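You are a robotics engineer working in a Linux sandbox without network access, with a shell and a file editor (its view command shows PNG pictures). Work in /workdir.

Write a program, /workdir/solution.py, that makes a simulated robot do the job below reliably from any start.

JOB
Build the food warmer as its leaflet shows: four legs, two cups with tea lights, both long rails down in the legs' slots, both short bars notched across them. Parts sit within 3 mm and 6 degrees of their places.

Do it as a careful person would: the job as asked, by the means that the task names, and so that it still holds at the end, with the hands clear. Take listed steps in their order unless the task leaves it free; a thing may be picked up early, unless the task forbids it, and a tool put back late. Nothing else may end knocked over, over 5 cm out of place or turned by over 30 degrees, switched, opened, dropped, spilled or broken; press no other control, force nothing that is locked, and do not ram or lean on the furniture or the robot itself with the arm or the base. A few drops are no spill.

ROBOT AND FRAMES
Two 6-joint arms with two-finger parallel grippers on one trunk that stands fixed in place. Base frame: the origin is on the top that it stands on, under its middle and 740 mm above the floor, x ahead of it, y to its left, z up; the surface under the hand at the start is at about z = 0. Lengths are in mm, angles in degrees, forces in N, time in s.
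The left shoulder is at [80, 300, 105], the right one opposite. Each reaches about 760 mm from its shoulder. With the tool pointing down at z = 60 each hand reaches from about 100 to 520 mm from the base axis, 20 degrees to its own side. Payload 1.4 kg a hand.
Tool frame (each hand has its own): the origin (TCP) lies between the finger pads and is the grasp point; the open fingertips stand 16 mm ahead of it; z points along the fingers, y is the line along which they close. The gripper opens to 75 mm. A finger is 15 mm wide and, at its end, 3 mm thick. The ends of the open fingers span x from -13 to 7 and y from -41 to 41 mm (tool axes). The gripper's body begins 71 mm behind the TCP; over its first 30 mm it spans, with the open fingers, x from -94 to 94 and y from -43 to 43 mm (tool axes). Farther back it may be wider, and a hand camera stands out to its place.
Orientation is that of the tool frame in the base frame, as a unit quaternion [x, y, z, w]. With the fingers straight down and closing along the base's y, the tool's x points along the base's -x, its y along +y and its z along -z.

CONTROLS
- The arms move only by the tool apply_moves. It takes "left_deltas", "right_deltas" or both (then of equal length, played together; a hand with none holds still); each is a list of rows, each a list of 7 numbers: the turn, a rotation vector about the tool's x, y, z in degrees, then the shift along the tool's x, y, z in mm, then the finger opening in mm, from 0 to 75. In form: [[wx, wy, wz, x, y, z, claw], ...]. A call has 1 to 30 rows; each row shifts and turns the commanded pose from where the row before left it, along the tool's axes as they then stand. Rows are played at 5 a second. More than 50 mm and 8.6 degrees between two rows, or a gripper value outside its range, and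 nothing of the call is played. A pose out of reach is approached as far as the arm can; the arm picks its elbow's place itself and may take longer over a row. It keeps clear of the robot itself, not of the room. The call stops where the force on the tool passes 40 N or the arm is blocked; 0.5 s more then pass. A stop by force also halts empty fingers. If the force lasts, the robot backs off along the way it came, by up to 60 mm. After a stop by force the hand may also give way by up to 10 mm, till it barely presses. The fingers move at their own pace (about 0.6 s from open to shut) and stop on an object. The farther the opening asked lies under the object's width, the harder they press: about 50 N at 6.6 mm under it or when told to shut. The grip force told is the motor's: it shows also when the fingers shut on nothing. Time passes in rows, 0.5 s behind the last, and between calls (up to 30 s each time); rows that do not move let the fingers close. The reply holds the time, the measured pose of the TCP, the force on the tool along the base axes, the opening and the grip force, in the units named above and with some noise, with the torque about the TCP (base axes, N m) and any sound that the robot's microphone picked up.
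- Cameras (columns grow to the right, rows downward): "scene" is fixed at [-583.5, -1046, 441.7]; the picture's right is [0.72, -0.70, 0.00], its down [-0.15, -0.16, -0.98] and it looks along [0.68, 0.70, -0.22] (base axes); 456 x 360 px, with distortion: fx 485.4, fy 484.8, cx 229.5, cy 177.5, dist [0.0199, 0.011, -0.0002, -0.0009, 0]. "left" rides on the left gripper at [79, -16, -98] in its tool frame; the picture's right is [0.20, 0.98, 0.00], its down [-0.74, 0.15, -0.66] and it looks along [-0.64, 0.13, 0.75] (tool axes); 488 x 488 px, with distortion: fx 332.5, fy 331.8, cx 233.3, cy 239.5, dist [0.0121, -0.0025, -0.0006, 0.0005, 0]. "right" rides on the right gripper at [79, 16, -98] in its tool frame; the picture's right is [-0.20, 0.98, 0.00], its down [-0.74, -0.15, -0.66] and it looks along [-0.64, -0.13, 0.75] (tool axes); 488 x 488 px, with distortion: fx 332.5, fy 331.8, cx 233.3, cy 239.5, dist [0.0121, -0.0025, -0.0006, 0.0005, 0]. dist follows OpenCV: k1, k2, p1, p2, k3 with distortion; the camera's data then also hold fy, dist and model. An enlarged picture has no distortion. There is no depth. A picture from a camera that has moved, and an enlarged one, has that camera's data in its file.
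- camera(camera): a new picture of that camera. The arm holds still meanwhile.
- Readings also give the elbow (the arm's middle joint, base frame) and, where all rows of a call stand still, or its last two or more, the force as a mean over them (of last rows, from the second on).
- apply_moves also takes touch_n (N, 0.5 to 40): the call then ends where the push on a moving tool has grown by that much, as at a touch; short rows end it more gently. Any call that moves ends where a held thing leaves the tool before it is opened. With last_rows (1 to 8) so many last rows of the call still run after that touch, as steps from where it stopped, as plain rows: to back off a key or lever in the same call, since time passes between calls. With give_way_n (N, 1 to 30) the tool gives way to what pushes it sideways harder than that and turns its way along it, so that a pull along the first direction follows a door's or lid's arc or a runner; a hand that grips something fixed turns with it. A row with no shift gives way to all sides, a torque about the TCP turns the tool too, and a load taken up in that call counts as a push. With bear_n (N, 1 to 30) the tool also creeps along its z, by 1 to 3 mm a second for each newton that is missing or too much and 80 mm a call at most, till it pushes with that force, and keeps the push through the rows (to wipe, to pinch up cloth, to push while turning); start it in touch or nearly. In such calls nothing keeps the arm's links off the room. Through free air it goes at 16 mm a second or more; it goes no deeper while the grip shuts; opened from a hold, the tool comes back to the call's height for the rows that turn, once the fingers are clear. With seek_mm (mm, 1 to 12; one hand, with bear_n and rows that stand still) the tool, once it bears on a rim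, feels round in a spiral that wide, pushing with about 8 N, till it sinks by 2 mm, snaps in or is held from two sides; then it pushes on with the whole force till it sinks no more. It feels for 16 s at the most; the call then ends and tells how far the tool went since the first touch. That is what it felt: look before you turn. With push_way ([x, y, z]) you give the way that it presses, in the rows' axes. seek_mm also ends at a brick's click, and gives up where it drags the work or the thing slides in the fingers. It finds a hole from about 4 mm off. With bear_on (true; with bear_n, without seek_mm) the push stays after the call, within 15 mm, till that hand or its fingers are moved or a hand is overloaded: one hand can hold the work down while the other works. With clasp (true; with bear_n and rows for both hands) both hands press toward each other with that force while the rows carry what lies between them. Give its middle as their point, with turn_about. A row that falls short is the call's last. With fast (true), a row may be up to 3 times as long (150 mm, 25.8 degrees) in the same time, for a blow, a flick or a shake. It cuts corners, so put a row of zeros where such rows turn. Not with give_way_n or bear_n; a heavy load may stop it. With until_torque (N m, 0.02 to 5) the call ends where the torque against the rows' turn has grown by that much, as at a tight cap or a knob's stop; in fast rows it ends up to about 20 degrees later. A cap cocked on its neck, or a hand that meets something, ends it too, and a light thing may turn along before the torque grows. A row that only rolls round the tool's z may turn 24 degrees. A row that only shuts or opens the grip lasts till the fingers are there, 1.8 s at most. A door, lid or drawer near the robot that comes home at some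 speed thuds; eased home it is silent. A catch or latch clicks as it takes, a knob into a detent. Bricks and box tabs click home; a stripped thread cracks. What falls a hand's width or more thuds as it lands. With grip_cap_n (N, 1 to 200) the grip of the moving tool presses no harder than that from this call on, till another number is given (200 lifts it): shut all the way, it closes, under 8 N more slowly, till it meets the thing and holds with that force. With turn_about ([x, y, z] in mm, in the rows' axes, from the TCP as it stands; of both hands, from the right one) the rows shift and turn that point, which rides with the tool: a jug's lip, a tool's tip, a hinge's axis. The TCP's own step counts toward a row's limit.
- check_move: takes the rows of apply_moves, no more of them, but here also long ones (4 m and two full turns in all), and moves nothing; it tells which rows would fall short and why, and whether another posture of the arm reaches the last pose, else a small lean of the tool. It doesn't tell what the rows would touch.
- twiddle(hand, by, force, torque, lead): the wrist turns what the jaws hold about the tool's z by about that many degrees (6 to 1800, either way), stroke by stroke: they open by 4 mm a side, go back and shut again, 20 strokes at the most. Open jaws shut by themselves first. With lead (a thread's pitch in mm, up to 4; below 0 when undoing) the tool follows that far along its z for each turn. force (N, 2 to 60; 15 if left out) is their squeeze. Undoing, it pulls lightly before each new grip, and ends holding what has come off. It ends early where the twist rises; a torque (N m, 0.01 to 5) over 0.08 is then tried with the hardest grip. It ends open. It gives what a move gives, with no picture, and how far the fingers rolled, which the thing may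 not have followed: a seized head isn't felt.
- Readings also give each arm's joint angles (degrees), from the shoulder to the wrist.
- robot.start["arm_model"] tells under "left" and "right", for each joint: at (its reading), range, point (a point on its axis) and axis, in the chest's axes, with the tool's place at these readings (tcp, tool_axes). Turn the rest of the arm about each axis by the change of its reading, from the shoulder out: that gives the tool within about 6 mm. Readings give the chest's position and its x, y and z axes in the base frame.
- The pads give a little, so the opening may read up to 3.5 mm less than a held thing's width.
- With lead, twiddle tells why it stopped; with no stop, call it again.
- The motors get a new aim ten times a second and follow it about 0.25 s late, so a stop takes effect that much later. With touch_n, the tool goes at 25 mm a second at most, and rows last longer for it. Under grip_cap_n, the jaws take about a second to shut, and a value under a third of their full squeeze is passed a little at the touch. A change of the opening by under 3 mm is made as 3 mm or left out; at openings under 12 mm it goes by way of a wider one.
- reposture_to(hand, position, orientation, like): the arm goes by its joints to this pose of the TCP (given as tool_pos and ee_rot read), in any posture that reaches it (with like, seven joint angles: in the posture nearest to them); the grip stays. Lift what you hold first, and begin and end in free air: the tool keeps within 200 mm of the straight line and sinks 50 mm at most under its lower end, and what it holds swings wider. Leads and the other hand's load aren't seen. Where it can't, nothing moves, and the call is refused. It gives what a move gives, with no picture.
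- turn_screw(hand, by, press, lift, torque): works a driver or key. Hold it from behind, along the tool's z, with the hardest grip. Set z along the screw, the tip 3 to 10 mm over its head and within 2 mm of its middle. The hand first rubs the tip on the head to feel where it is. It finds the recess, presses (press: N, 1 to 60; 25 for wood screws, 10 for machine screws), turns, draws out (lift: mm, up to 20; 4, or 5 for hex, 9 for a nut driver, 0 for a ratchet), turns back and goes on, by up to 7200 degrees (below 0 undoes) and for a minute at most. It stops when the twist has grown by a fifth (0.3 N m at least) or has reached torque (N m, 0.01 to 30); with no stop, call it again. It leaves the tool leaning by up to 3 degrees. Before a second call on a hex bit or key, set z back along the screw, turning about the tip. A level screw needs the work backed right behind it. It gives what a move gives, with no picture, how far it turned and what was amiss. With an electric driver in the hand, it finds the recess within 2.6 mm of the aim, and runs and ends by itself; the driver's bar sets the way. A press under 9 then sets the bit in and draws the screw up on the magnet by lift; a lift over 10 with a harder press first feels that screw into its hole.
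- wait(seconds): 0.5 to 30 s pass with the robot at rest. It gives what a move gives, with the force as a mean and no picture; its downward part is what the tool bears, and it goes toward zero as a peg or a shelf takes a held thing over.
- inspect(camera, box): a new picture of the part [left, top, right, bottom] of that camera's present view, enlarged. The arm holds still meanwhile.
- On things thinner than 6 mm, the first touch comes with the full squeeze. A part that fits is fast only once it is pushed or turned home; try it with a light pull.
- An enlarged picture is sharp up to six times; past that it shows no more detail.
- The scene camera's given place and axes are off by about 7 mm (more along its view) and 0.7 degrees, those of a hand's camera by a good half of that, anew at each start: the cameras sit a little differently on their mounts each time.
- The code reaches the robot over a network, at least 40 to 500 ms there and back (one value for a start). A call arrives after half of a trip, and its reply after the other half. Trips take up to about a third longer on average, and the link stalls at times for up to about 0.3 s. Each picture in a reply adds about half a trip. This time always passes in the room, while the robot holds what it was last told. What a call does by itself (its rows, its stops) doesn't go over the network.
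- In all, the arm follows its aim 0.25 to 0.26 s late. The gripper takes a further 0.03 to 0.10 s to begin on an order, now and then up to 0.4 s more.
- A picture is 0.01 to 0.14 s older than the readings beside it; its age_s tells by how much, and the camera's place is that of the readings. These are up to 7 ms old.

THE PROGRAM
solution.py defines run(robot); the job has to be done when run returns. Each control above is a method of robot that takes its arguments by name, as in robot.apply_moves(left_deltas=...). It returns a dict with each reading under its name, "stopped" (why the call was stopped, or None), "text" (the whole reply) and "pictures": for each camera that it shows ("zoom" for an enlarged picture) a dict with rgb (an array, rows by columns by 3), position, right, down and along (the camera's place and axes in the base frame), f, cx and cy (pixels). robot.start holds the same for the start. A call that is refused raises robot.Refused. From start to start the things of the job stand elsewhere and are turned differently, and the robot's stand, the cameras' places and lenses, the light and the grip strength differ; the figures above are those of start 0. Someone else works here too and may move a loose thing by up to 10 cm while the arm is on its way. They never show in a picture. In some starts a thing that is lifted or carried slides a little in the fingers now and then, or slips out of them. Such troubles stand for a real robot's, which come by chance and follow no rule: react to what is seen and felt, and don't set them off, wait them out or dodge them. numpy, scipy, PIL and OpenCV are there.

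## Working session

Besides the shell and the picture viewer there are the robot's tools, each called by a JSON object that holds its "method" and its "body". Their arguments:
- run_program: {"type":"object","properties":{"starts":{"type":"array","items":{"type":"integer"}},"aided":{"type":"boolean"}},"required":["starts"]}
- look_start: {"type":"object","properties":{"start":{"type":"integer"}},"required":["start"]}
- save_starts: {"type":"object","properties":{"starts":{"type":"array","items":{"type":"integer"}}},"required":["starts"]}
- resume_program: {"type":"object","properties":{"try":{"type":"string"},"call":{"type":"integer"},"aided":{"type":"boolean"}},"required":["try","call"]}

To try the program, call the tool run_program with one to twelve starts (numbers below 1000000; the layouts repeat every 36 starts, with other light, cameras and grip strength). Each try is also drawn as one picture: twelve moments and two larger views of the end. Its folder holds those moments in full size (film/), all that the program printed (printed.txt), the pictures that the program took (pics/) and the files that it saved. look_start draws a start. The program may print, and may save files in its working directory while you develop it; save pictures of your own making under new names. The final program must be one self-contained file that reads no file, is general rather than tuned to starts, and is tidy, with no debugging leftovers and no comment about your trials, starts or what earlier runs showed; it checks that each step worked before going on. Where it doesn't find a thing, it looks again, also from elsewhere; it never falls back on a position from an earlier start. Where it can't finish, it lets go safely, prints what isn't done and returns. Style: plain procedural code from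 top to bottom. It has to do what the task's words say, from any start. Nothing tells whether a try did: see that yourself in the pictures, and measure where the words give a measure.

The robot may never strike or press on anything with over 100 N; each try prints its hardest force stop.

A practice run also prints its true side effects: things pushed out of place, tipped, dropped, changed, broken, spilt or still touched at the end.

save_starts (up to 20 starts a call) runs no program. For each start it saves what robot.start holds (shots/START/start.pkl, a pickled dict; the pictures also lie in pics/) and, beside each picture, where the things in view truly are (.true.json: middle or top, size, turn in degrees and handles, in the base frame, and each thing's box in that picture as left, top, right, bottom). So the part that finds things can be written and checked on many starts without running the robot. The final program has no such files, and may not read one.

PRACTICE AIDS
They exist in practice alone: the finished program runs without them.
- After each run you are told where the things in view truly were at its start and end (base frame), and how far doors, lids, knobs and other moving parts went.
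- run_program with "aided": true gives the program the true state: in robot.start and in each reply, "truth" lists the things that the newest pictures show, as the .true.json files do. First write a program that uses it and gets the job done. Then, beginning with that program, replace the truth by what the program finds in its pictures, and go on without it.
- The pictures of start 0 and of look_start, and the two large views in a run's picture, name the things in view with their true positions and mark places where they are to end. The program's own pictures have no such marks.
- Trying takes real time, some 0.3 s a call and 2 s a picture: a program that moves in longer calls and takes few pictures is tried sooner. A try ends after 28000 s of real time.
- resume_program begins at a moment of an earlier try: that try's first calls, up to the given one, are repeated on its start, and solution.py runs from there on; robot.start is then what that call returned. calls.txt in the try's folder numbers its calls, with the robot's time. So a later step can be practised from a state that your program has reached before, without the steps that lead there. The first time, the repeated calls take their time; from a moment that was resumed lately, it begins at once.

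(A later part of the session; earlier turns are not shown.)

View /workdir/pics/m.png

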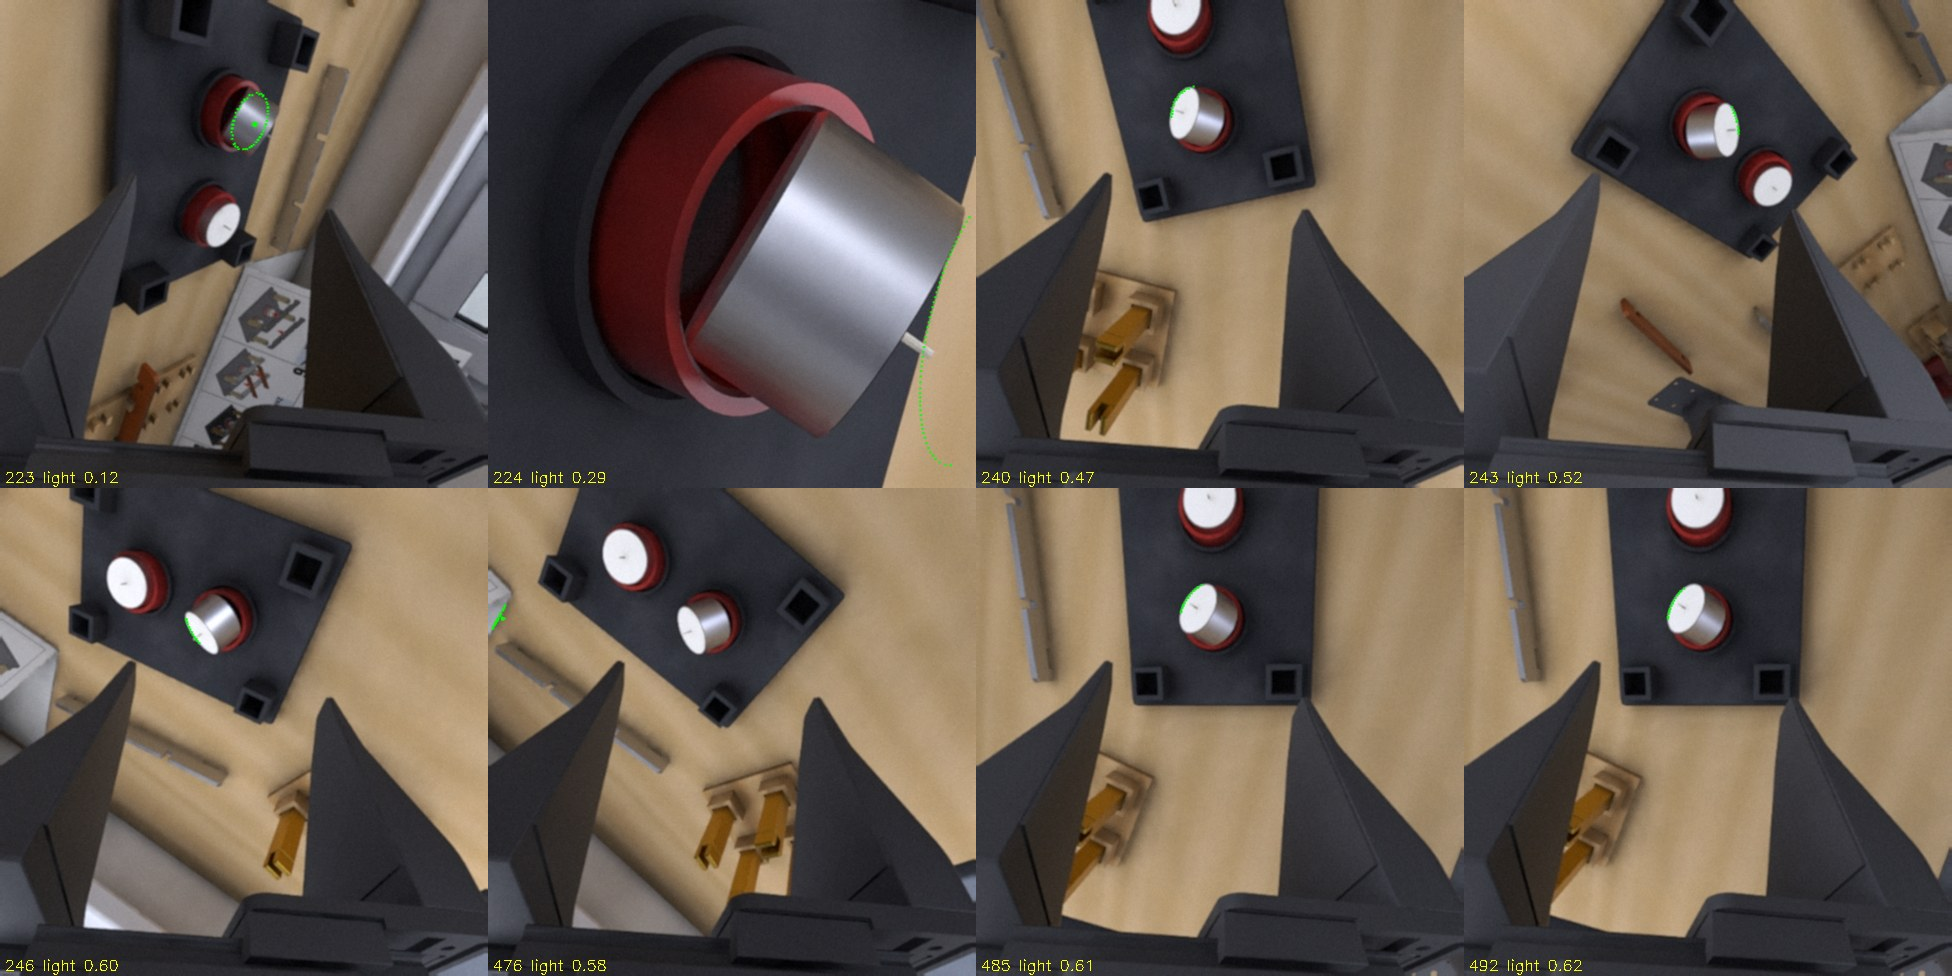

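```bash
cd /workdir && ls && wc -l src/*.py && cat src/b_models.py src/c_fit.py
```

```text
exp
pics
runs
shots
solution.py
src
src_021
src_022
src_024
src_026
src_027
src_028
start0
tools
   173 src/a_geometry.py
   102 src/b_models.py
   192 src/c_fit.py
   133 src/d_arm.py
    77 src/e_room.py
   218 src/f_find.py
   288 src/g_plan.py
   172 src/h_move.py
   230 src/i_look.py
   399 src/j_work.py
  1984 total


# ---------------------------------------------------------------- the shapes of parts and fingers

def edge(start, end, radius=0, outward=(0, 0, 0)):
    """With a radius it is the outline of a rounded edge, which shows only toward the outward side."""
    return [np.r_[start, end, radius, outward]]


def loop(points):
    return [e for a, b in zip(points, np.roll(points, -1, 0)) for e in edge(a, b)]


def circle(radius, z, centre=(0, 0)):
    return loop(rim(radius * 1.001, z, 48, centre))


def square(half, z, centre=(0, 0)):
    return loop([(centre[0] + a * half, centre[1] + b * half, z) for a, b in CORNERS])


def base_shape():
    edges, solids = [], [box((-111, -79, 1), (111, 79, 12)), box((-109, -77, 0), (109, 77, 13))]
    for s in (1, -1):
        edges += edge((-109, s * 77, 10), (109, s * 77, 10), 3, (0, s * 0.7, 0.7))
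        edges += edge((s * 109, -77, 10), (s * 109, 77, 10), 3, (s * 0.7, 0, 0.7))
        edges += circle(27.1, 19.1, (s * 40, 0)) + circle(24.3, 19.1, (s * 40, 0))
    for x, y in np.multiply(CORNERS, (90, 56)):
        edges += square(13.73, 35, (x, y)) + square(9.55, 35, (x, y))
        for a, b in np.multiply(CORNERS, 13.73):
            edges += edge((x + a, y + b, 16), (x + a, y + b, 35))
        solids.append(box((x - 13.73, y - 13.73, 13), (x + 13.73, y + 13.73, 35)))
    return edges, solids


def cup_shape():
    return circle(23.5, 20) + circle(20.77, 20) + circle(23.5, 1.3), [drum(23.4, 1.3, 19.9, count=32)]


def light_shape():
    """The wick counts several times over, since it alone tells which way up the light is."""
    wick = edge((0, 0, 25), (0, 0, 30), 0.72) + edge((0, 0, 30), (0, 0, 25), 0.72)
    return circle(19, 23.7) + circle(18.3, 24) + circle(19, 0.65) + 4 * wick, [drum(18.95, 0.65, 23.6, count=32)]


def leg_shape():
    edges, solids = square(8.78, 2) + 2 * square(8.78, 73.9), [box((-8.78, -8.78, 2), (8.78, 8.78, 73.9))]
    for a, b in np.multiply(CORNERS, 8.78):
        edges += edge((a, b, 2), (a, b, 86.5)) + edge((a, 0.418 * b, 73.9), (a, 0.418 * b, 86.5))
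    for side in (6.23, -6.23):
        foot, neck, top = ([(a * x, side + b * y, z) for a, b in CORNERS] for x, y, z in
                           ((8.78, 2.55, 73.9), (8.78, 2.55, 86.5), (7.5, 1.27, 88)))
        edges += loop(neck) + loop(top)
        solids.append(hull(foot + neck + top))
    return edges, solids


def strip_shape(half_outline, blocks):
    """A flat part 6 mm thick, from half of its outline and the blocks (x0, x1, z0, z1) that fill that half.
    The short edges count several times over, since they alone tell where it is along its length."""
    outline = half_outline + [(-x, z) for x, z in half_outline[::-1]]
    edges = [e for y in (3, -3) for e in loop([(x, y, z) for x, z in outline])]
    edges += [e for e in edges if abs(e[5] - e[2]) > 3] + 3 * [e for x, z in outline for e in edge((x, -3, z), (x, 3, z))]
    return edges, [box((s * x0, -3, z0), (s * x1, 3, z1)) for x0, x1, z0, z1 in blocks for s in (1, -1)]


def rail_shape():
    outline = [(78.4, 0), (80, 1.6), (80, 4), (100, 4), (100, 1.6), (101.6, 0), (112, 0), (112, 20.2), (108.2, 24),
               (46.7, 24), (45.7, 23), (45.7, 11.6), (38.3, 11.6), (38.3, 23), (37.3, 24)]
    return strip_shape(outline, [(0, 37.3, 0, 24), (0, 78.4, 0, 11.6), (46.7, 108.2, 4, 24), (101.6, 112, 0, 20.2)])


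def bar_shape():
    outline = [(51.1, 0), (52.3, 1.2), (52.3, 12.4), (59.7, 12.4), (59.7, 1.2), (60.9, 0), (80, 0), (80, 20.2), (76.2, 24)]
    return strip_shape(outline, [(0, 51.1, 0, 24), (0, 76.2, 12.4, 24), (60.9, 80, 0, 20.2)])


def finger_shape(opening):
    """The edges of both fingers, and the solids of the gripper that its camera sees, in the tool frame."""
    lines = [((7.36, -0.06, 4), (7.26, 3.25, -50)), ((7.5, 3.28, 12), (7.43, 6.66, -7)),
             ((7.69, 7.57, -13), (7.81, 21.17, -46)), ((-17.15, 0.04, 0), (-54.72, 2.49, -42))]
    lines += [((6.25, 0.6, 16), (6.25, 1.9, 16))] * 3
    edges, solids = [], [box((-94, -44, -85), (6, 44, -63))]
    for s in (1, -1):
        for line in lines:
            edges += edge(*(np.add(line, (0, opening / 2, 0)) * (1, s, 1)))
        solids += placed(FINGER[s], shift(0, s * opening / 2, 0))
    return np.array(edges), solids


def finger_solids(s):
    levels = [(15, -4, 0, 2.5), (-10, -25, 0.8, 6.5), (-46, -58, 2.7, 20), (-62, -94, 3.5, 22)]
    rings = [[(x, s * y, z) for x in (back, 7) for y in (inner, outer)] for z, back, inner, outer in levels]
    return [hull(a + b) for a, b in zip(rings, rings[1:])]


FINGER = {s: finger_solids(s) for s in (1, -1)}
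SHAPES = {kind: (np.array(edges), solids) for kind, (edges, solids) in
          dict(base=base_shape(), cup=cup_shape(), light=light_shape(), leg=leg_shape(), rail=rail_shape(),
               bar=bar_shape()).items()}
# The foot of a held leg counts several times over, since it has to meet the socket.
HELD_SHAPES = dict(SHAPES, leg=(np.r_[SHAPES["leg"][0], 3 * square(8.78, 2)], SHAPES["leg"][1]))


# ---------------------------------------------------------------- fitting a shape to pictures

# From how many pixels away edges attract, in the rounds of a fit.
COARSE, FINE = (4, 2.5, 1.5, 1, 0.7), (1.5, 1, 0.7)


def make_view(picture, hand):
    """A picture without distortion, with the gripper that hides part of it."""
    rgb, focal, centre = picture["rgb"], picture["f"], np.array([picture["cx"], picture["cy"]])
    if "dist" in picture:
        lens = np.array([[focal, 0, centre[0]], [0, picture["fy"], centre[1]], [0, 0, 1]])
        ideal = np.array([[focal, 0, centre[0]], [0, focal, centre[1]], [0, 0, 1]])
        maps = cv2.initUndistortRectifyMap(lens, np.array(picture["dist"]), None, ideal, rgb.shape[1::-1], cv2.CV_32FC1)
        rgb = cv2.remap(rgb, *maps, cv2.INTER_CUBIC, borderMode=cv2.BORDER_REPLICATE)
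    track(hand, camera_pose(picture) @ inv(state["given_mount"][hand]))
    return locate_view(dict(rgb=rgb, focal=focal, centre=centre, hand=hand, joints=angles(hand), opening=state["opening"][hand]))


def smooth(view):
    return cv2.GaussianBlur(view["rgb"].astype(np.float32) + 12, (0, 0), 0.7)


def locate_view(view):
    """Gives a view its place by the arm's latest calibration."""
    tool = true_pose(view["hand"], view["joints"])
    view.update(tool=tool, pose=tool @ state["mount"][view["hand"]], gripper=placed(finger_shape(view["opening"])[1], tool))
    return view


def pixels(view, points):
    local = (points - view["pose"][:3, 3]) @ view["pose"][:3, :3]
    return local[..., :2] / np.maximum(local[..., 2:], 1) * view["focal"] + view["centre"]


def in_sight(view, points, blockers, border=4):
    """Which points lie in the picture with no blocker in front of them."""
    uv, eye = pixels(view, points), view["pose"][:3, 3]
    free = ((points - eye) @ view["pose"][:3, 2] > 20) & (uv > border).all(1)
    free &= (uv < np.array(view["rgb"].shape[1::-1]) - 1 - border).all(1)
    free[free] = ~hidden(points[free], eye, blockers, 0.8)
    return free


def edge_points(view, shape, pose, blockers, spacing, border=4):
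    """Points on the visible edges of a shape, in its own frame, and the edges' directions there."""
    edges, solids = shape
    eye = at(inv(pose), view["pose"][:3, 3])
    length = norm(pixels(view, at(pose, edges[:, :3])) - pixels(view, at(pose, edges[:, 3:6])), axis=1)
    count = np.clip(length / spacing + np.arange(len(edges)) * 0.618 % 1, 0, 150).astype(int)
    rows = np.repeat(edges, count, 0)
    share = (np.arange(len(rows)) - np.repeat(np.cumsum(count) - count, count) + 0.5) / np.repeat(count, count)
    along = rows[:, 3:6] - rows[:, :3]
    points = rows[:, :3] + along * share[:, None]
    across = unit(np.cross(along, points - eye))
    facing = (across * rows[:, 7:]).sum(1)
    points += across * np.where(facing < 0, -rows[:, 6], rows[:, 6])[:, None]
    keep = in_sight(view, at(pose, points), blockers, border) & ((np.abs(facing) > 0.7) | ~rows[:, 7:].any(1))
    keep[keep] = ~hidden(points[keep], eye, solids, -0.15)
    return points[keep], unit(along[keep])


def edge_geometry(view, points, along, pose):
    """Where edge points lie in the picture, their normals there, and how far a twist moves them that way."""
    uv = pixels(view, at(pose, points))
    normals = unit(pixels(view, at(pose, points + 0.1 * along)) - uv)[:, ::-1] * (-1, 1)
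    in_camera = inv(view["pose"]) @ pose
    local = at(in_camera, points)
    slope = np.c_[normals, -(normals * local[:, :2]).sum(1) / local[:, 2]] * view["focal"] / local[:, 2:]
    slope = slope @ in_camera[:3, :3]
    return uv, normals, np.c_[slope, np.radians(np.cross(points, slope))]


def crowding(uv, points, along):
    """How many of a shape's edges coincide in the picture at each edge point."""
    i, j = cKDTree(uv).query_pairs(2.4, output_type="ndarray").T
    other_edge = norm(np.cross(points[i] - points[j], along[i]), axis=1) > 1
    return 1 + np.bincount(np.r_[i[other_edge], j[other_edge]], minlength=len(uv))


def edges_across(view, uv, normals, reach):
    """The offsets and strengths of the picture's edges along each normal."""
    steps = np.arange(-reach - 1, reach + 1.01, 0.5)
    colours = 0
    for aside in (-1.5, 0, 1.5):
        spots = (uv + aside * normals[:, ::-1] * (1, -1))[:, None] + steps[:, None] * normals[:, None]
        colours += cv2.remap(view["image"], spots.astype(np.float32), None, cv2.INTER_CUBIC,
                             borderMode=cv2.BORDER_REPLICATE) / 3
    change = (colours[:, 2:] - colours[:, :-2]) / colours[:, 1:-1]
    contrast = np.sqrt(change.mean(2) ** 2 + 9 * change.var(2))
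    linear = contrast * colours.mean(2)[:, 1:-1] ** 2
    before, here, after = linear[:, :-2], linear[:, 1:-1], linear[:, 2:]
    peak, contrast = (here > before) & (here >= after), contrast[:, 1:-1]
    offsets = steps[2:-2] + 0.25 * (before - after) / np.minimum(before - 2 * here + after, -1e-9) * peak
    return offsets, peak * contrast ** 2 / (contrast ** 2 + 0.03 ** 2) * np.minimum(contrast / 0.15 + 0.4, 1)


def edge_maps(view, spread):
    """For each of twelve directions, how much of an edge there is within so many pixels."""
    maps = view["maps"]
    if not maps:
        logs = np.log(view["image"])
        logs = logs + 2 * (logs - logs.mean(2, keepdims=True))
        dx, dy = cv2.Sobel(logs, cv2.CV_32F, 1, 0) / 8, cv2.Sobel(logs, cv2.CV_32F, 0, 1) / 8
        cos, sin = (cv2.GaussianBlur(m.mean(2), (0, 0), 1) for m in (dx * dx - dy * dy, 2 * dx * dy))
        size = np.hypot(cos, sin) + 1e-9
        strength = size / (size + 0.025 ** 2) * np.minimum(1.3 * size / cv2.dilate(size, np.ones((5, 5))), 1)
        match = (np.maximum(cos * np.cos(a) + sin * np.sin(a), 0) / size for a in np.arange(12) * np.pi / 6)
        maps[0] = [(255 * strength * np.square(m * m)).astype(np.uint8) for m in match]
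    if spread not in maps:
        disc = cv2.getStructuringElement(cv2.MORPH_ELLIPSE, (2 * spread + 1,) * 2)
        wide = [cv2.GaussianBlur(cv2.dilate(m, disc), (0, 0), 0.5 + spread / 2) for m in maps[0]]
        maps[spread] = np.pad(wide, ((0, 0), (1, 1), (1, 1)), constant_values=38)
    return maps[spread]


def search(view, shape, guess, covariance, blockers, keep):
    """The few poses within the given doubt at which the shape's edges best meet the picture's."""
    random = np.random.default_rng(0)
    points, along = edge_points(view, shape, guess, blockers, 5, -10)
    if len(points) < 8:
        return [guess]
    chosen = random.permutation(len(points))[:160]
    points = points[chosen]
    _, normals, slopes = edge_geometry(view, points, along[chosen], guess)
    direction = np.round(np.arctan2(normals[:, 1], normals[:, 0]) * 12 / np.pi).astype(int) % 12
    variances, axes = np.linalg.eigh(covariance)
    scale = (axes * np.sqrt(variances.clip(0))).T

    def score(trials, spread):
        maps, uv = edge_maps(view, spread), pixels(view, at(guess @ twist(trials @ scale), points))
        spots = np.rint(uv + 1).astype(int).clip(0, np.array(maps.shape[:0:-1]) - 1)
        return maps[direction, spots[..., 1], spots[..., 0]].mean(1) / 255 - 0.004 * (trials ** 2).sum(1)

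    metric = scale @ slopes.T @ slopes @ scale.T / len(points)
    trials = random.normal(size=(2500, 6)) * np.linspace(0, 2, 2500)[:, None] ** 0.4
    for spread in [s for s in (12, 6, 3, 1) if s < max(0.8 * np.sqrt(np.trace(metric)), 2)]:
        stride = np.linalg.cholesky(inv(metric / (0.6 * spread) ** 2 + 4 * np.eye(6))).T
        trials = trials[np.argsort(-score(trials, spread))[:30]]
        for size in (1, 1, 1, 0.5, 0.5):
            near = trials[:, None] + size * random.normal(size=(30, 24, 6)) @ stride
            near[:, 0] = trials
            scores = score(near.reshape(-1, 6), spread).reshape(30, -1)
            trials = near[np.arange(30), scores.argmax(1)]
    best = []
    for trial in trials[np.argsort(-scores.max(1))]:
        if all((trial - other) @ metric @ (trial - other) > 4 for other in best):
            best.append(trial)
    return [guess @ twist(trial @ scale) for trial in best[:keep]]


def refine(views, shape, pose, guess, covariance, blockers, widths):
    """Draws a pose onto the pictures' edges. Gives its merit, the pose, its covariance and the share of edges found."""
    prior = inv(covariance + 1e-6 * np.eye(6))
    for width in widths:
        found = []
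        for view, solids in zip(views, blockers):
            points, along = edge_points(view, shape, pose, solids, 4)
            if len(points) > 2:
                uv, normals, slopes = edge_geometry(view, points, along, pose)
                found.append((slopes, crowding(uv, points, along), *edges_across(view, uv, normals, int(3 * width + 1))))
        if not found:
            return -30, guess, covariance, 0
        slopes, crowds, offsets, strengths = (np.concatenate(column) for column in zip(*found))
        step, off_guess = np.zeros(6), untwist(inv(guess) @ pose)
        for _ in range(6):
            votes = strengths * np.exp(-0.5 * ((offsets - (slopes @ step)[:, None]) / width) ** 2)
            weight = 1 / (votes.sum(1) + 0.25) / (2 * width) ** 2 / crowds
            information = slopes.T @ (slopes * (weight * votes.sum(1))[:, None]) + prior
            step = np.linalg.solve(information, slopes.T @ (weight * (votes * offsets).sum(1)) - prior @ off_guess)
        pose = pose @ twist(step)
    merit = ((votes.max(1) - 0.3 - 0.003 * off_guess @ prior @ off_guess) / crowds).sum()
    return merit, pose, inv(information), votes.max(1).sum() / (len(votes) + 10)


def fit(views, shape, guesses, covariance, others=()):
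    """The best pose of a shape near one of the guesses, its covariance, and the share of its edges that were found.
    The views are of one scene, the widest first, and each narrows the search for the next."""
    views = [dict(view, image=smooth(view), maps={}) for view in views]
    blockers, best = [view["gripper"] + list(others) for view in views], []
    for guess in guesses:
        results = [(0, guess, covariance / 25, 0)]
        for count, view in enumerate(views):
            keep = 1 + 4 // len(guesses) // len(results)
            results = [refine(views[:count + 1], shape, start, guess, covariance, blockers, widths)
                       for _, pose, spread, _ in results for scope, widths in ((25, FINE), (400, FINE if count else COARSE))
                       for start in search(view, shape, pose, narrower(scope * spread, 2 * covariance), blockers[count], keep)]
            results = sorted(results, key=lambda result: -result[0])[:2 if len(guesses) < 3 else 1]
        best.append(results[0])
    dbg.fitted(views, shape, max(best, key=lambda result: result[0])[1:], blockers, guesses[np.argmax([b[0] for b in best])], covariance)  #DBG
    return max(best, key=lambda result: result[0])[1:]
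```

```bash
cd /workdir && cat src/f_find.py && cat tools/t34.py | head -60
```

```text
# ---------------------------------------------------------------- finding things

UNSEEN, WOOD, SEAM, DARK, GREY, WHITE, RED, COPPER, BRASS = range(9)
GRID, GRID_SHAPE = np.array([[0, 2, -100], [2, 0, -580], [0, 0, 1.0]]), (385, 700)
HALF_TURN = turn(2, np.array([0, 180]))
FLAT = list(HALF_TURN @ shift(0, 12, 3) @ turn(0, 90))
LYING = [half @ shift(-44, 0, 9) @ turn(1, 90) @ turn(2, roll) for half in HALF_TURN for roll in (0, 90)]

# The ways a thing may rest: its colours, the heights at which they show, the half length and width of that
# patch, how far it may lean, and the poses that look alike from above.
RESTS = dict(
    base=[((DARK, GREY), (13,), 112, 80, 0.1, [np.eye(4)])],
    cup=[((RED,), (4, 16), 21, 21, 1, [np.eye(4)])],
    light=[((WHITE,), (24,), 17, 17, 1, [np.eye(4)])],
    leg=[((BRASS,), (36, 56, 76), 9, 9, 1, list(shift(0, 0, 7) @ turn(2, np.arange(0, 180, 30)))),
         ((BRASS,), (12,), 44, 9, 3, LYING)],
    rail=[((GREY, WHITE), (27,), 112, 4, 0.5, [shift(0, 0, 4)]), ((GREY, WHITE), (6,), 112, 12, 10, FLAT)],
    bar=[((COPPER,), (14, 26), 80, 4, 0.5, [shift(0, 0, 4)]), ((COPPER,), (6,), 80, 12, 10, FLAT)])
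# For a part that lies any way: its colours, its half length and width, and its turns about its middle when it lies along x.
TUMBLED = [turn(2, yaw) @ turn(0, tilt) for tilt in range(0, 181, 45) for yaw in range(0, 360 if tilt % 180 else 1, 60)]
ROLLED = list(turn(0, np.arange(0, 360, 45)))
STRAY = dict(cup=((RED,), 20, 20, TUMBLED), light=((GREY, WHITE), 16, 16, TUMBLED),
             leg=((BRASS,), 44, 10, [roll @ turn(1, end) for roll in ROLLED[:4] for end in (90, -90)]),
             rail=((GREY, WHITE), 112, 12, ROLLED), bar=((COPPER,), 80, 12, ROLLED))


def paint(labels, view, corners, label):
    """Gives one label to all pixels that a convex solid covers or nearly covers."""
    corners = corners[at(inv(view["pose"]), corners)[:, 2] > 5]
    if len(corners) > 2:
        outline = cv2.convexHull(pixels(view, corners).clip(-9000, 9000).astype(np.int32))
        cv2.fillConvexPoly(labels, outline, label)
        cv2.polylines(labels, [outline], True, label, 9)


def colour_labels(view):
    """Names the colour of each pixel, judged against the wood of the table."""
    logs = np.log(smooth(view))
    red, blue, light = logs[..., 0] - logs[..., 1], logs[..., 2] - logs[..., 1], logs.mean(2)
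    wood = (np.abs(red + blue / 2 - 0.02) < 0.1) & (np.abs(blue + 0.31) < 0.13)
    if wood.sum() < 2000:
        return np.zeros(wood.shape, np.uint8)
    blue = blue - np.median(blue[wood])
    red = red - np.median(red[wood]) + blue / 2
    share = cv2.blur(wood.astype(np.float32), (91, 91))
    light = light - (cv2.blur(light * wood, (91, 91)) + 0.02 * np.median(light[wood])) / (share + 0.02)
    rough = cv2.morphologyEx(cv2.blur(light, (3, 3)), cv2.MORPH_GRADIENT, np.ones((5, 5))) > 0.13
    labels = np.select([(red > 0.3) & (blue > -0.07), (red > 0.14) & (blue <= -0.07), blue < -0.24,
                        (blue > 0.15) & (light < -0.45), (blue > 0.15) & (light > 0.3), blue > 0.15, rough],
                       [RED, COPPER, BRASS, DARK, WHITE, GREY, SEAM], WOOD).astype(np.uint8)
    v, u = np.indices(labels.shape)
    rays = unit(np.dstack([u - view["centre"][0], v - view["centre"][1], np.full(u.shape, view["focal"])]))
    labels[rays @ view["pose"][2, :3] > -0.5] = UNSEEN
    shoulder, elbow = (60, 300 * SIDE[view["hand"]], 0), links(view["hand"], view["joints"])[0]
    arm = [rim(48, 0, 12) + shoulder, rim(55, 150, 12) + shoulder, at(elbow, rim(45, -100, 12))]
    for corners in [corners for corners, _ in view["gripper"]] + [np.r_[arm[0], arm[1]], np.r_[arm[1], arm[2]]]:
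        paint(labels, view, corners, UNSEEN)
    return labels


def from_above(views, colours, heights):
    """A map of the table: in what share of the views each spot has these colours at these heights."""
    hits, looks = np.zeros(GRID_SHAPE, np.float32), np.zeros(GRID_SHAPE, np.float32)
    for view, z in itertools.product(views, heights):
        if "labels" not in view:
            view["labels"] = colour_labels(view)
        lens = np.array([[view["focal"], 0, view["centre"][0]], [0, view["focal"], view["centre"][1]], [0, 0, 1]])
        to_picture = lens @ (inv(view["pose"]) @ shift(0, 0, z))[:3, [0, 1, 3]] @ GRID
        labels = cv2.warpPerspective(view["labels"], to_picture, GRID_SHAPE[::-1], flags=cv2.WARP_INVERSE_MAP)
        hits += np.isin(np.arange(9), colours)[labels]
        looks += labels != UNSEEN
    return hits / (looks + 0.1)


def cell(point):
    return (inv(GRID) @ (point[0], point[1], 1))[:2].astype(int)


def patches(evidence, half_length, half_width):
    """The places and turns at which a patch of this size stands out from what lies around it, with their scores."""
    reach = int(np.hypot(half_length, half_width)) // 2 + 8
    x, y = np.indices((2 * reach + 1,) * 2) * 2.0 - 2 * reach
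    best, best_yaw = np.full(GRID_SHAPE, -1, np.float32), np.zeros(GRID_SHAPE)
    for yaw in np.arange(0, 180, 360 / half_length) if half_length > half_width else [0]:
        cos, sin = np.cos(np.radians(yaw)), np.sin(np.radians(yaw))
        outside = np.maximum(np.abs(x * cos + y * sin) - half_length, np.abs(y * cos - x * sin) - half_width)
        inner, ring = outside < 0, (outside > 5) & (outside < 13)
        score = cv2.filter2D(evidence, -1, inner / inner.sum() - 1.3 * ring / ring.sum())
        best_yaw[score > best] = yaw
        best = np.maximum(best, score)
    found = []
    while best[:-15].max() > 0.2 and len(found) < 8:
        row, column = np.unravel_index(best[:-15].argmax(), GRID_SHAPE)
        pose = shift(*(GRID @ (column, row, 1))[:2], 0) @ turn(2, best_yaw[row, column])
        found.append((best[row, column], pose))
        ends = at(pose, [(half_length - half_width, 0, 0), (half_width - half_length, 0, 0)])
        cv2.line(best, cell(ends[0]), cell(ends[1]), -1, 2 * half_width + 8)
    return found


def middle(kind, pose):
    return at(pose, (0, 0, SIZE[kind][2] / 2))


def best_views(views, kind, pose):
    """The views that show a good deal of a thing, the best first."""
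    counts = [len(edge_points(view, SHAPES[kind], pose, view["gripper"], 4)[0]) for view in views]
    return [views[i] for i in np.argsort(counts)[::-1] if counts[i] > max(15, max(counts) / 4)]


def resting_guesses(kind, views):
    """For each patch of a part's colour on the table: its score, the poses that would explain it, and their doubt."""
    found = []
    for colours, heights, half_length, half_width, lean, poses in RESTS[kind]:
        yaw = 2.5 if half_length > half_width else 12 if kind == "leg" else 0.1
        covariance = doubt((5, 4, 4, lean, min(lean, 2), yaw), inv(poses[0]))
        found += [(score - (norm(patch[:2, 3] - base_pose()[:2, 3]) / 900) ** 2, patch @ np.array(poses), covariance)
                  for score, patch in patches(from_above(views, colours, heights), half_length, half_width)]
    return sorted(found, key=lambda guess: -guess[0])


def stray_guesses(kind, views):
    """The same for a part that may lean or lie on something: lines in space on which the views agree that its colour shows."""
    random, (colours, half_length, half_width, turns) = state["random"], STRAY[kind]
    views = [dict(view, labels=colour_labels(view)) for view in views]
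    for view, part in itertools.product(views, of_kind(kind)):
        for corners, _ in placed(SHAPES[kind][1], pose_of(part)):
            paint(view["labels"], view, corners, WOOD)
    evidence = np.array([cv2.blur(from_above(views, colours, (z,)), (3, 3)) for z in range(0, 120, 4)])
    inner = [(x, 0, 0) for x in np.linspace(4 - half_length, half_length - 4, 9)]
    outer = [(x, s * (half_width + 10), 0) for x, _, _ in inner[::2] for s in (1, -1)] + [(s * (half_length + 10), 0, 0) for s in (1, -1)]
    level, row, column = random.choice(np.argwhere(evidence >= min(0.55, evidence.max())), 80000).T
    lines = shift(GRID[0, 2] + 2 * row, GRID[1, 2] + 2 * column, 4 * level) @ turn(2, random.uniform(0, 180, len(row)))
    lines = lines @ turn(1, random.normal(0, 20, len(row)))
    for size in (6, 4, 3, 2, 1, 0):
        x, y, z = np.moveaxis(at(lines, inner + outer), -1, 0)
        spots = np.rint([z / 4, (x - GRID[0, 2]) / 2, (y - GRID[1, 2]) / 2]).astype(int)
        values = evidence.flat[np.ravel_multi_index(spots, evidence.shape, mode="clip")] * (z > -4)
        scores = values[:, :9].mean(1) - values[:, 9:].mean(1) - z.mean(1) / 600
        order = np.argsort(-scores)
        order = order[np.sort(np.unique(lines[order, :2, 3] // 8, axis=0, return_index=True)[1])[:300]]
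        lines, scores = lines[order], scores[order]
        if size:
            steps = random.normal(size=(40, len(lines), 6)) * (1, 1, 1, 0, 60 / half_length, 60 / half_length) * size
            lines = np.r_[lines, (lines @ twist(steps.reshape(-1, 6)).reshape(40, -1, 4, 4)).reshape(-1, 4, 4)]
    found, to_foot = [], shift(0, 0, -SIZE[kind][2] / 2)
    deviations = (5, 5, 5, 18, 18, 0.1) if SIZE[kind][3] else (5, 5, 6, 7, 7, 15) if kind == "leg" else (6, 5, 5, 15, 3, 3)
    for score, line in zip(scores, lines):
        if score > 0.2 and all(norm(line[:2, 3] - middle(kind, guesses[0])[:2]) > 30 for _, guesses, _ in found):
            line = shift(*line[:3, 3]) if SIZE[kind][3] else line
            found.append((score, line @ np.array(turns) @ to_foot, doubt(deviations, inv(to_foot))))
    return found


def agreed_pose(kind, views, guesses, covariance):
    """The pose near one of the guesses on which the best views agree, and the share of its edges that they show."""
    views, others = best_views(views, kind, guesses[0])[:3], solids_near(middle(kind, guesses[0]))
    results = [(guesses[0], 0)]
    for view in views:
        pose, _, share = fit([view], SHAPES[kind], guesses, covariance, others)
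        if share > max(results[-1][1] - 0.1, ENOUGH[kind]):
            alike = doubt((6, 6, 3, 1.5, 1.5, 1.5), inv(pose) @ shift(*middle(kind, pose)))
            shares = [fit([other], SHAPES[kind], [pose], alike, others)[2] for other in views if other is not view]
            results = sorted(results + [(pose, np.mean([share, *shares, max(shares, default=share)]))], key=lambda result: result[1])
    return results[-1]


def find(kind, views, strays):
    """Adds to the list of parts the missing ones of a kind that these views show."""
    candidates, fitted = resting_guesses(kind, views)[:len(PLACES_OF[kind]) + 4], []
    for score, guesses, covariance in candidates + (stray_guesses(kind, views)[:4] if strays else []):
        if is_new(kind, guesses[0]):
            pose, share = agreed_pose(kind, views, guesses, covariance)
            share -= 0.05 * min(sum(other == kind and norm(spot - middle(kind, pose)) < 30 for other, spot in state["given_up"]), 3)
            dbg.say("candidate", kind, len(guesses), score, middle(kind, guesses[0]), share, dbg.off(kind, pose))  #DBG
            on_base = distance(middle(kind, pose), block(base_pose(), 112, 80, 150)) < 30
            if share > ENOUGH[kind] and -15 < lowest(kind, pose) < (115 if on_base else 35):
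                fitted.append((score + 4 * share, pose))
    for _, pose in sorted(fitted, key=lambda result: -result[0]):
        if missing(kind) and is_new(kind, pose):
            state["parts"].append(dict(kind=kind, pose=pose))


def is_new(kind, pose):
    """Whether a part at this pose would be another thing than those that are known."""
    known = [part_block(kind, pose_of(part)) for part in of_kind(kind)] + state["fixtures"]
    return all(distance(middle(kind, pose), other) > 8 for other in known)


def lowest(kind, pose):
    return min(corners[:, 2].min() for corners, _ in placed(SHAPES[kind][1], pose))


def of_kind(kind):
    return [part for part in state["parts"] if part["kind"] == kind]


def missing(kind):
    return len(PLACES_OF[kind]) - len(of_kind(kind))


def leaflet_blocks(views):
    """Leaflets as obstacles. Each leans back from a long front edge, where the wood ends."""
    paper = [np.roll(from_above(views, (DARK, GREY, WHITE), (z,)), -round(z * 0.35), 0) for z in (0, 60)]
    wood = cv2.dilate(np.roll(from_above(views, (WOOD, SEAM), (0,)), 6, 0), np.ones((13, 1)))
    band = paper[0] * paper[1] * wood
    band[:cell((400, 0))[1]] = 0
    edges = []
    for score, edge_pose in patches(band, 210, 12):
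        if score > 0.4 and all(norm(edge_pose[:2, 3] - other[:2, 3]) > 380 for other in edges):
            edges.append(edge_pose @ turn(2, -90))
    return [leaflet_block(edge_pose @ shift(-12, 0, 0)) for edge_pose in edges]


def leaflet_block(edge_pose):
    return block(edge_pose @ turn(1, 35) @ shift(10, 0, 0), 10, 215, 330)
from sv import *
np.set_printoptions(precision=0,suppress=True,linewidth=170)
def load(r,n):
    d=pickle.load(open(f'runs/{r}/ck/{n:04d}.pkl','rb')); state.clear(); state.update(d['state']); dbg.TRUTH[:]=d['truth']; return d
def why(hand,part,tools,opening):
    q=readings_for(hand,tools); room=np.minimum(joint_room(q),joint_room(readings_for(hand,shift(0,0,30)@tools))); B=hand_balls(hand,opening); bl=obstacles(hand,part)
    ok=room>1
    if not ok.any(): print(hand,'no posture'); return
    gaps,lows=clearance(hand,q[ok],B,bl); per=np.array([clearance(hand,q[ok],B,[b])[0] for b in bl])
    tot=np.minimum(gaps,np.minimum(lows[:,:BODY_BALLS].min(1)-6,lows.min(1)+5))
    for i in np.argsort(-tot)[:4]: print(hand,ok.sum(),'q',q[ok][i],'tool',tools[ok][i][:3,3],'gap',gaps[i].round(),'by',inv(bl[per[:,i].argmin()][0])[:3,3],'low',lows[i].min().round(),'body',lows[i,:BODY_BALLS].min().round())
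if __name__=='__main__':
    load('027_start33',470); d=pickle.load(open('runs/027_start33/looked_0479.pkl','rb')); state.update(d['state']); V=[locate_view(dbg.unpack(v)) for v in d['views']]; find('rail',V,True)
    part=loose('rail')[0]; pickle.dump(dict(state=dict(state),truth=dbg.TRUTH),open('runs/027_start33/ck/9999.pkl','wb'))
    P=rested('rail',part['pose']); print(P.round(2)*[100,100,100,1]); print([inv(b[0])[:3,3] for b in state['fixtures']])
    g,dr=makeshift_grasps('rail',P)
    for h in SIDE: why(h,part,P@g,36)
    top=shift(*middle('rail',P))@turn(2,yaw_of(P))
    T=np.array([tip_grasp(top@s@shift(x,0,-4),t) for s in HALF_TURN for x in (-90,-62,-24,0,24,62,90) for t in range(-49,50,7)])
    for h in SIDE: why(h,part,T,36)
```

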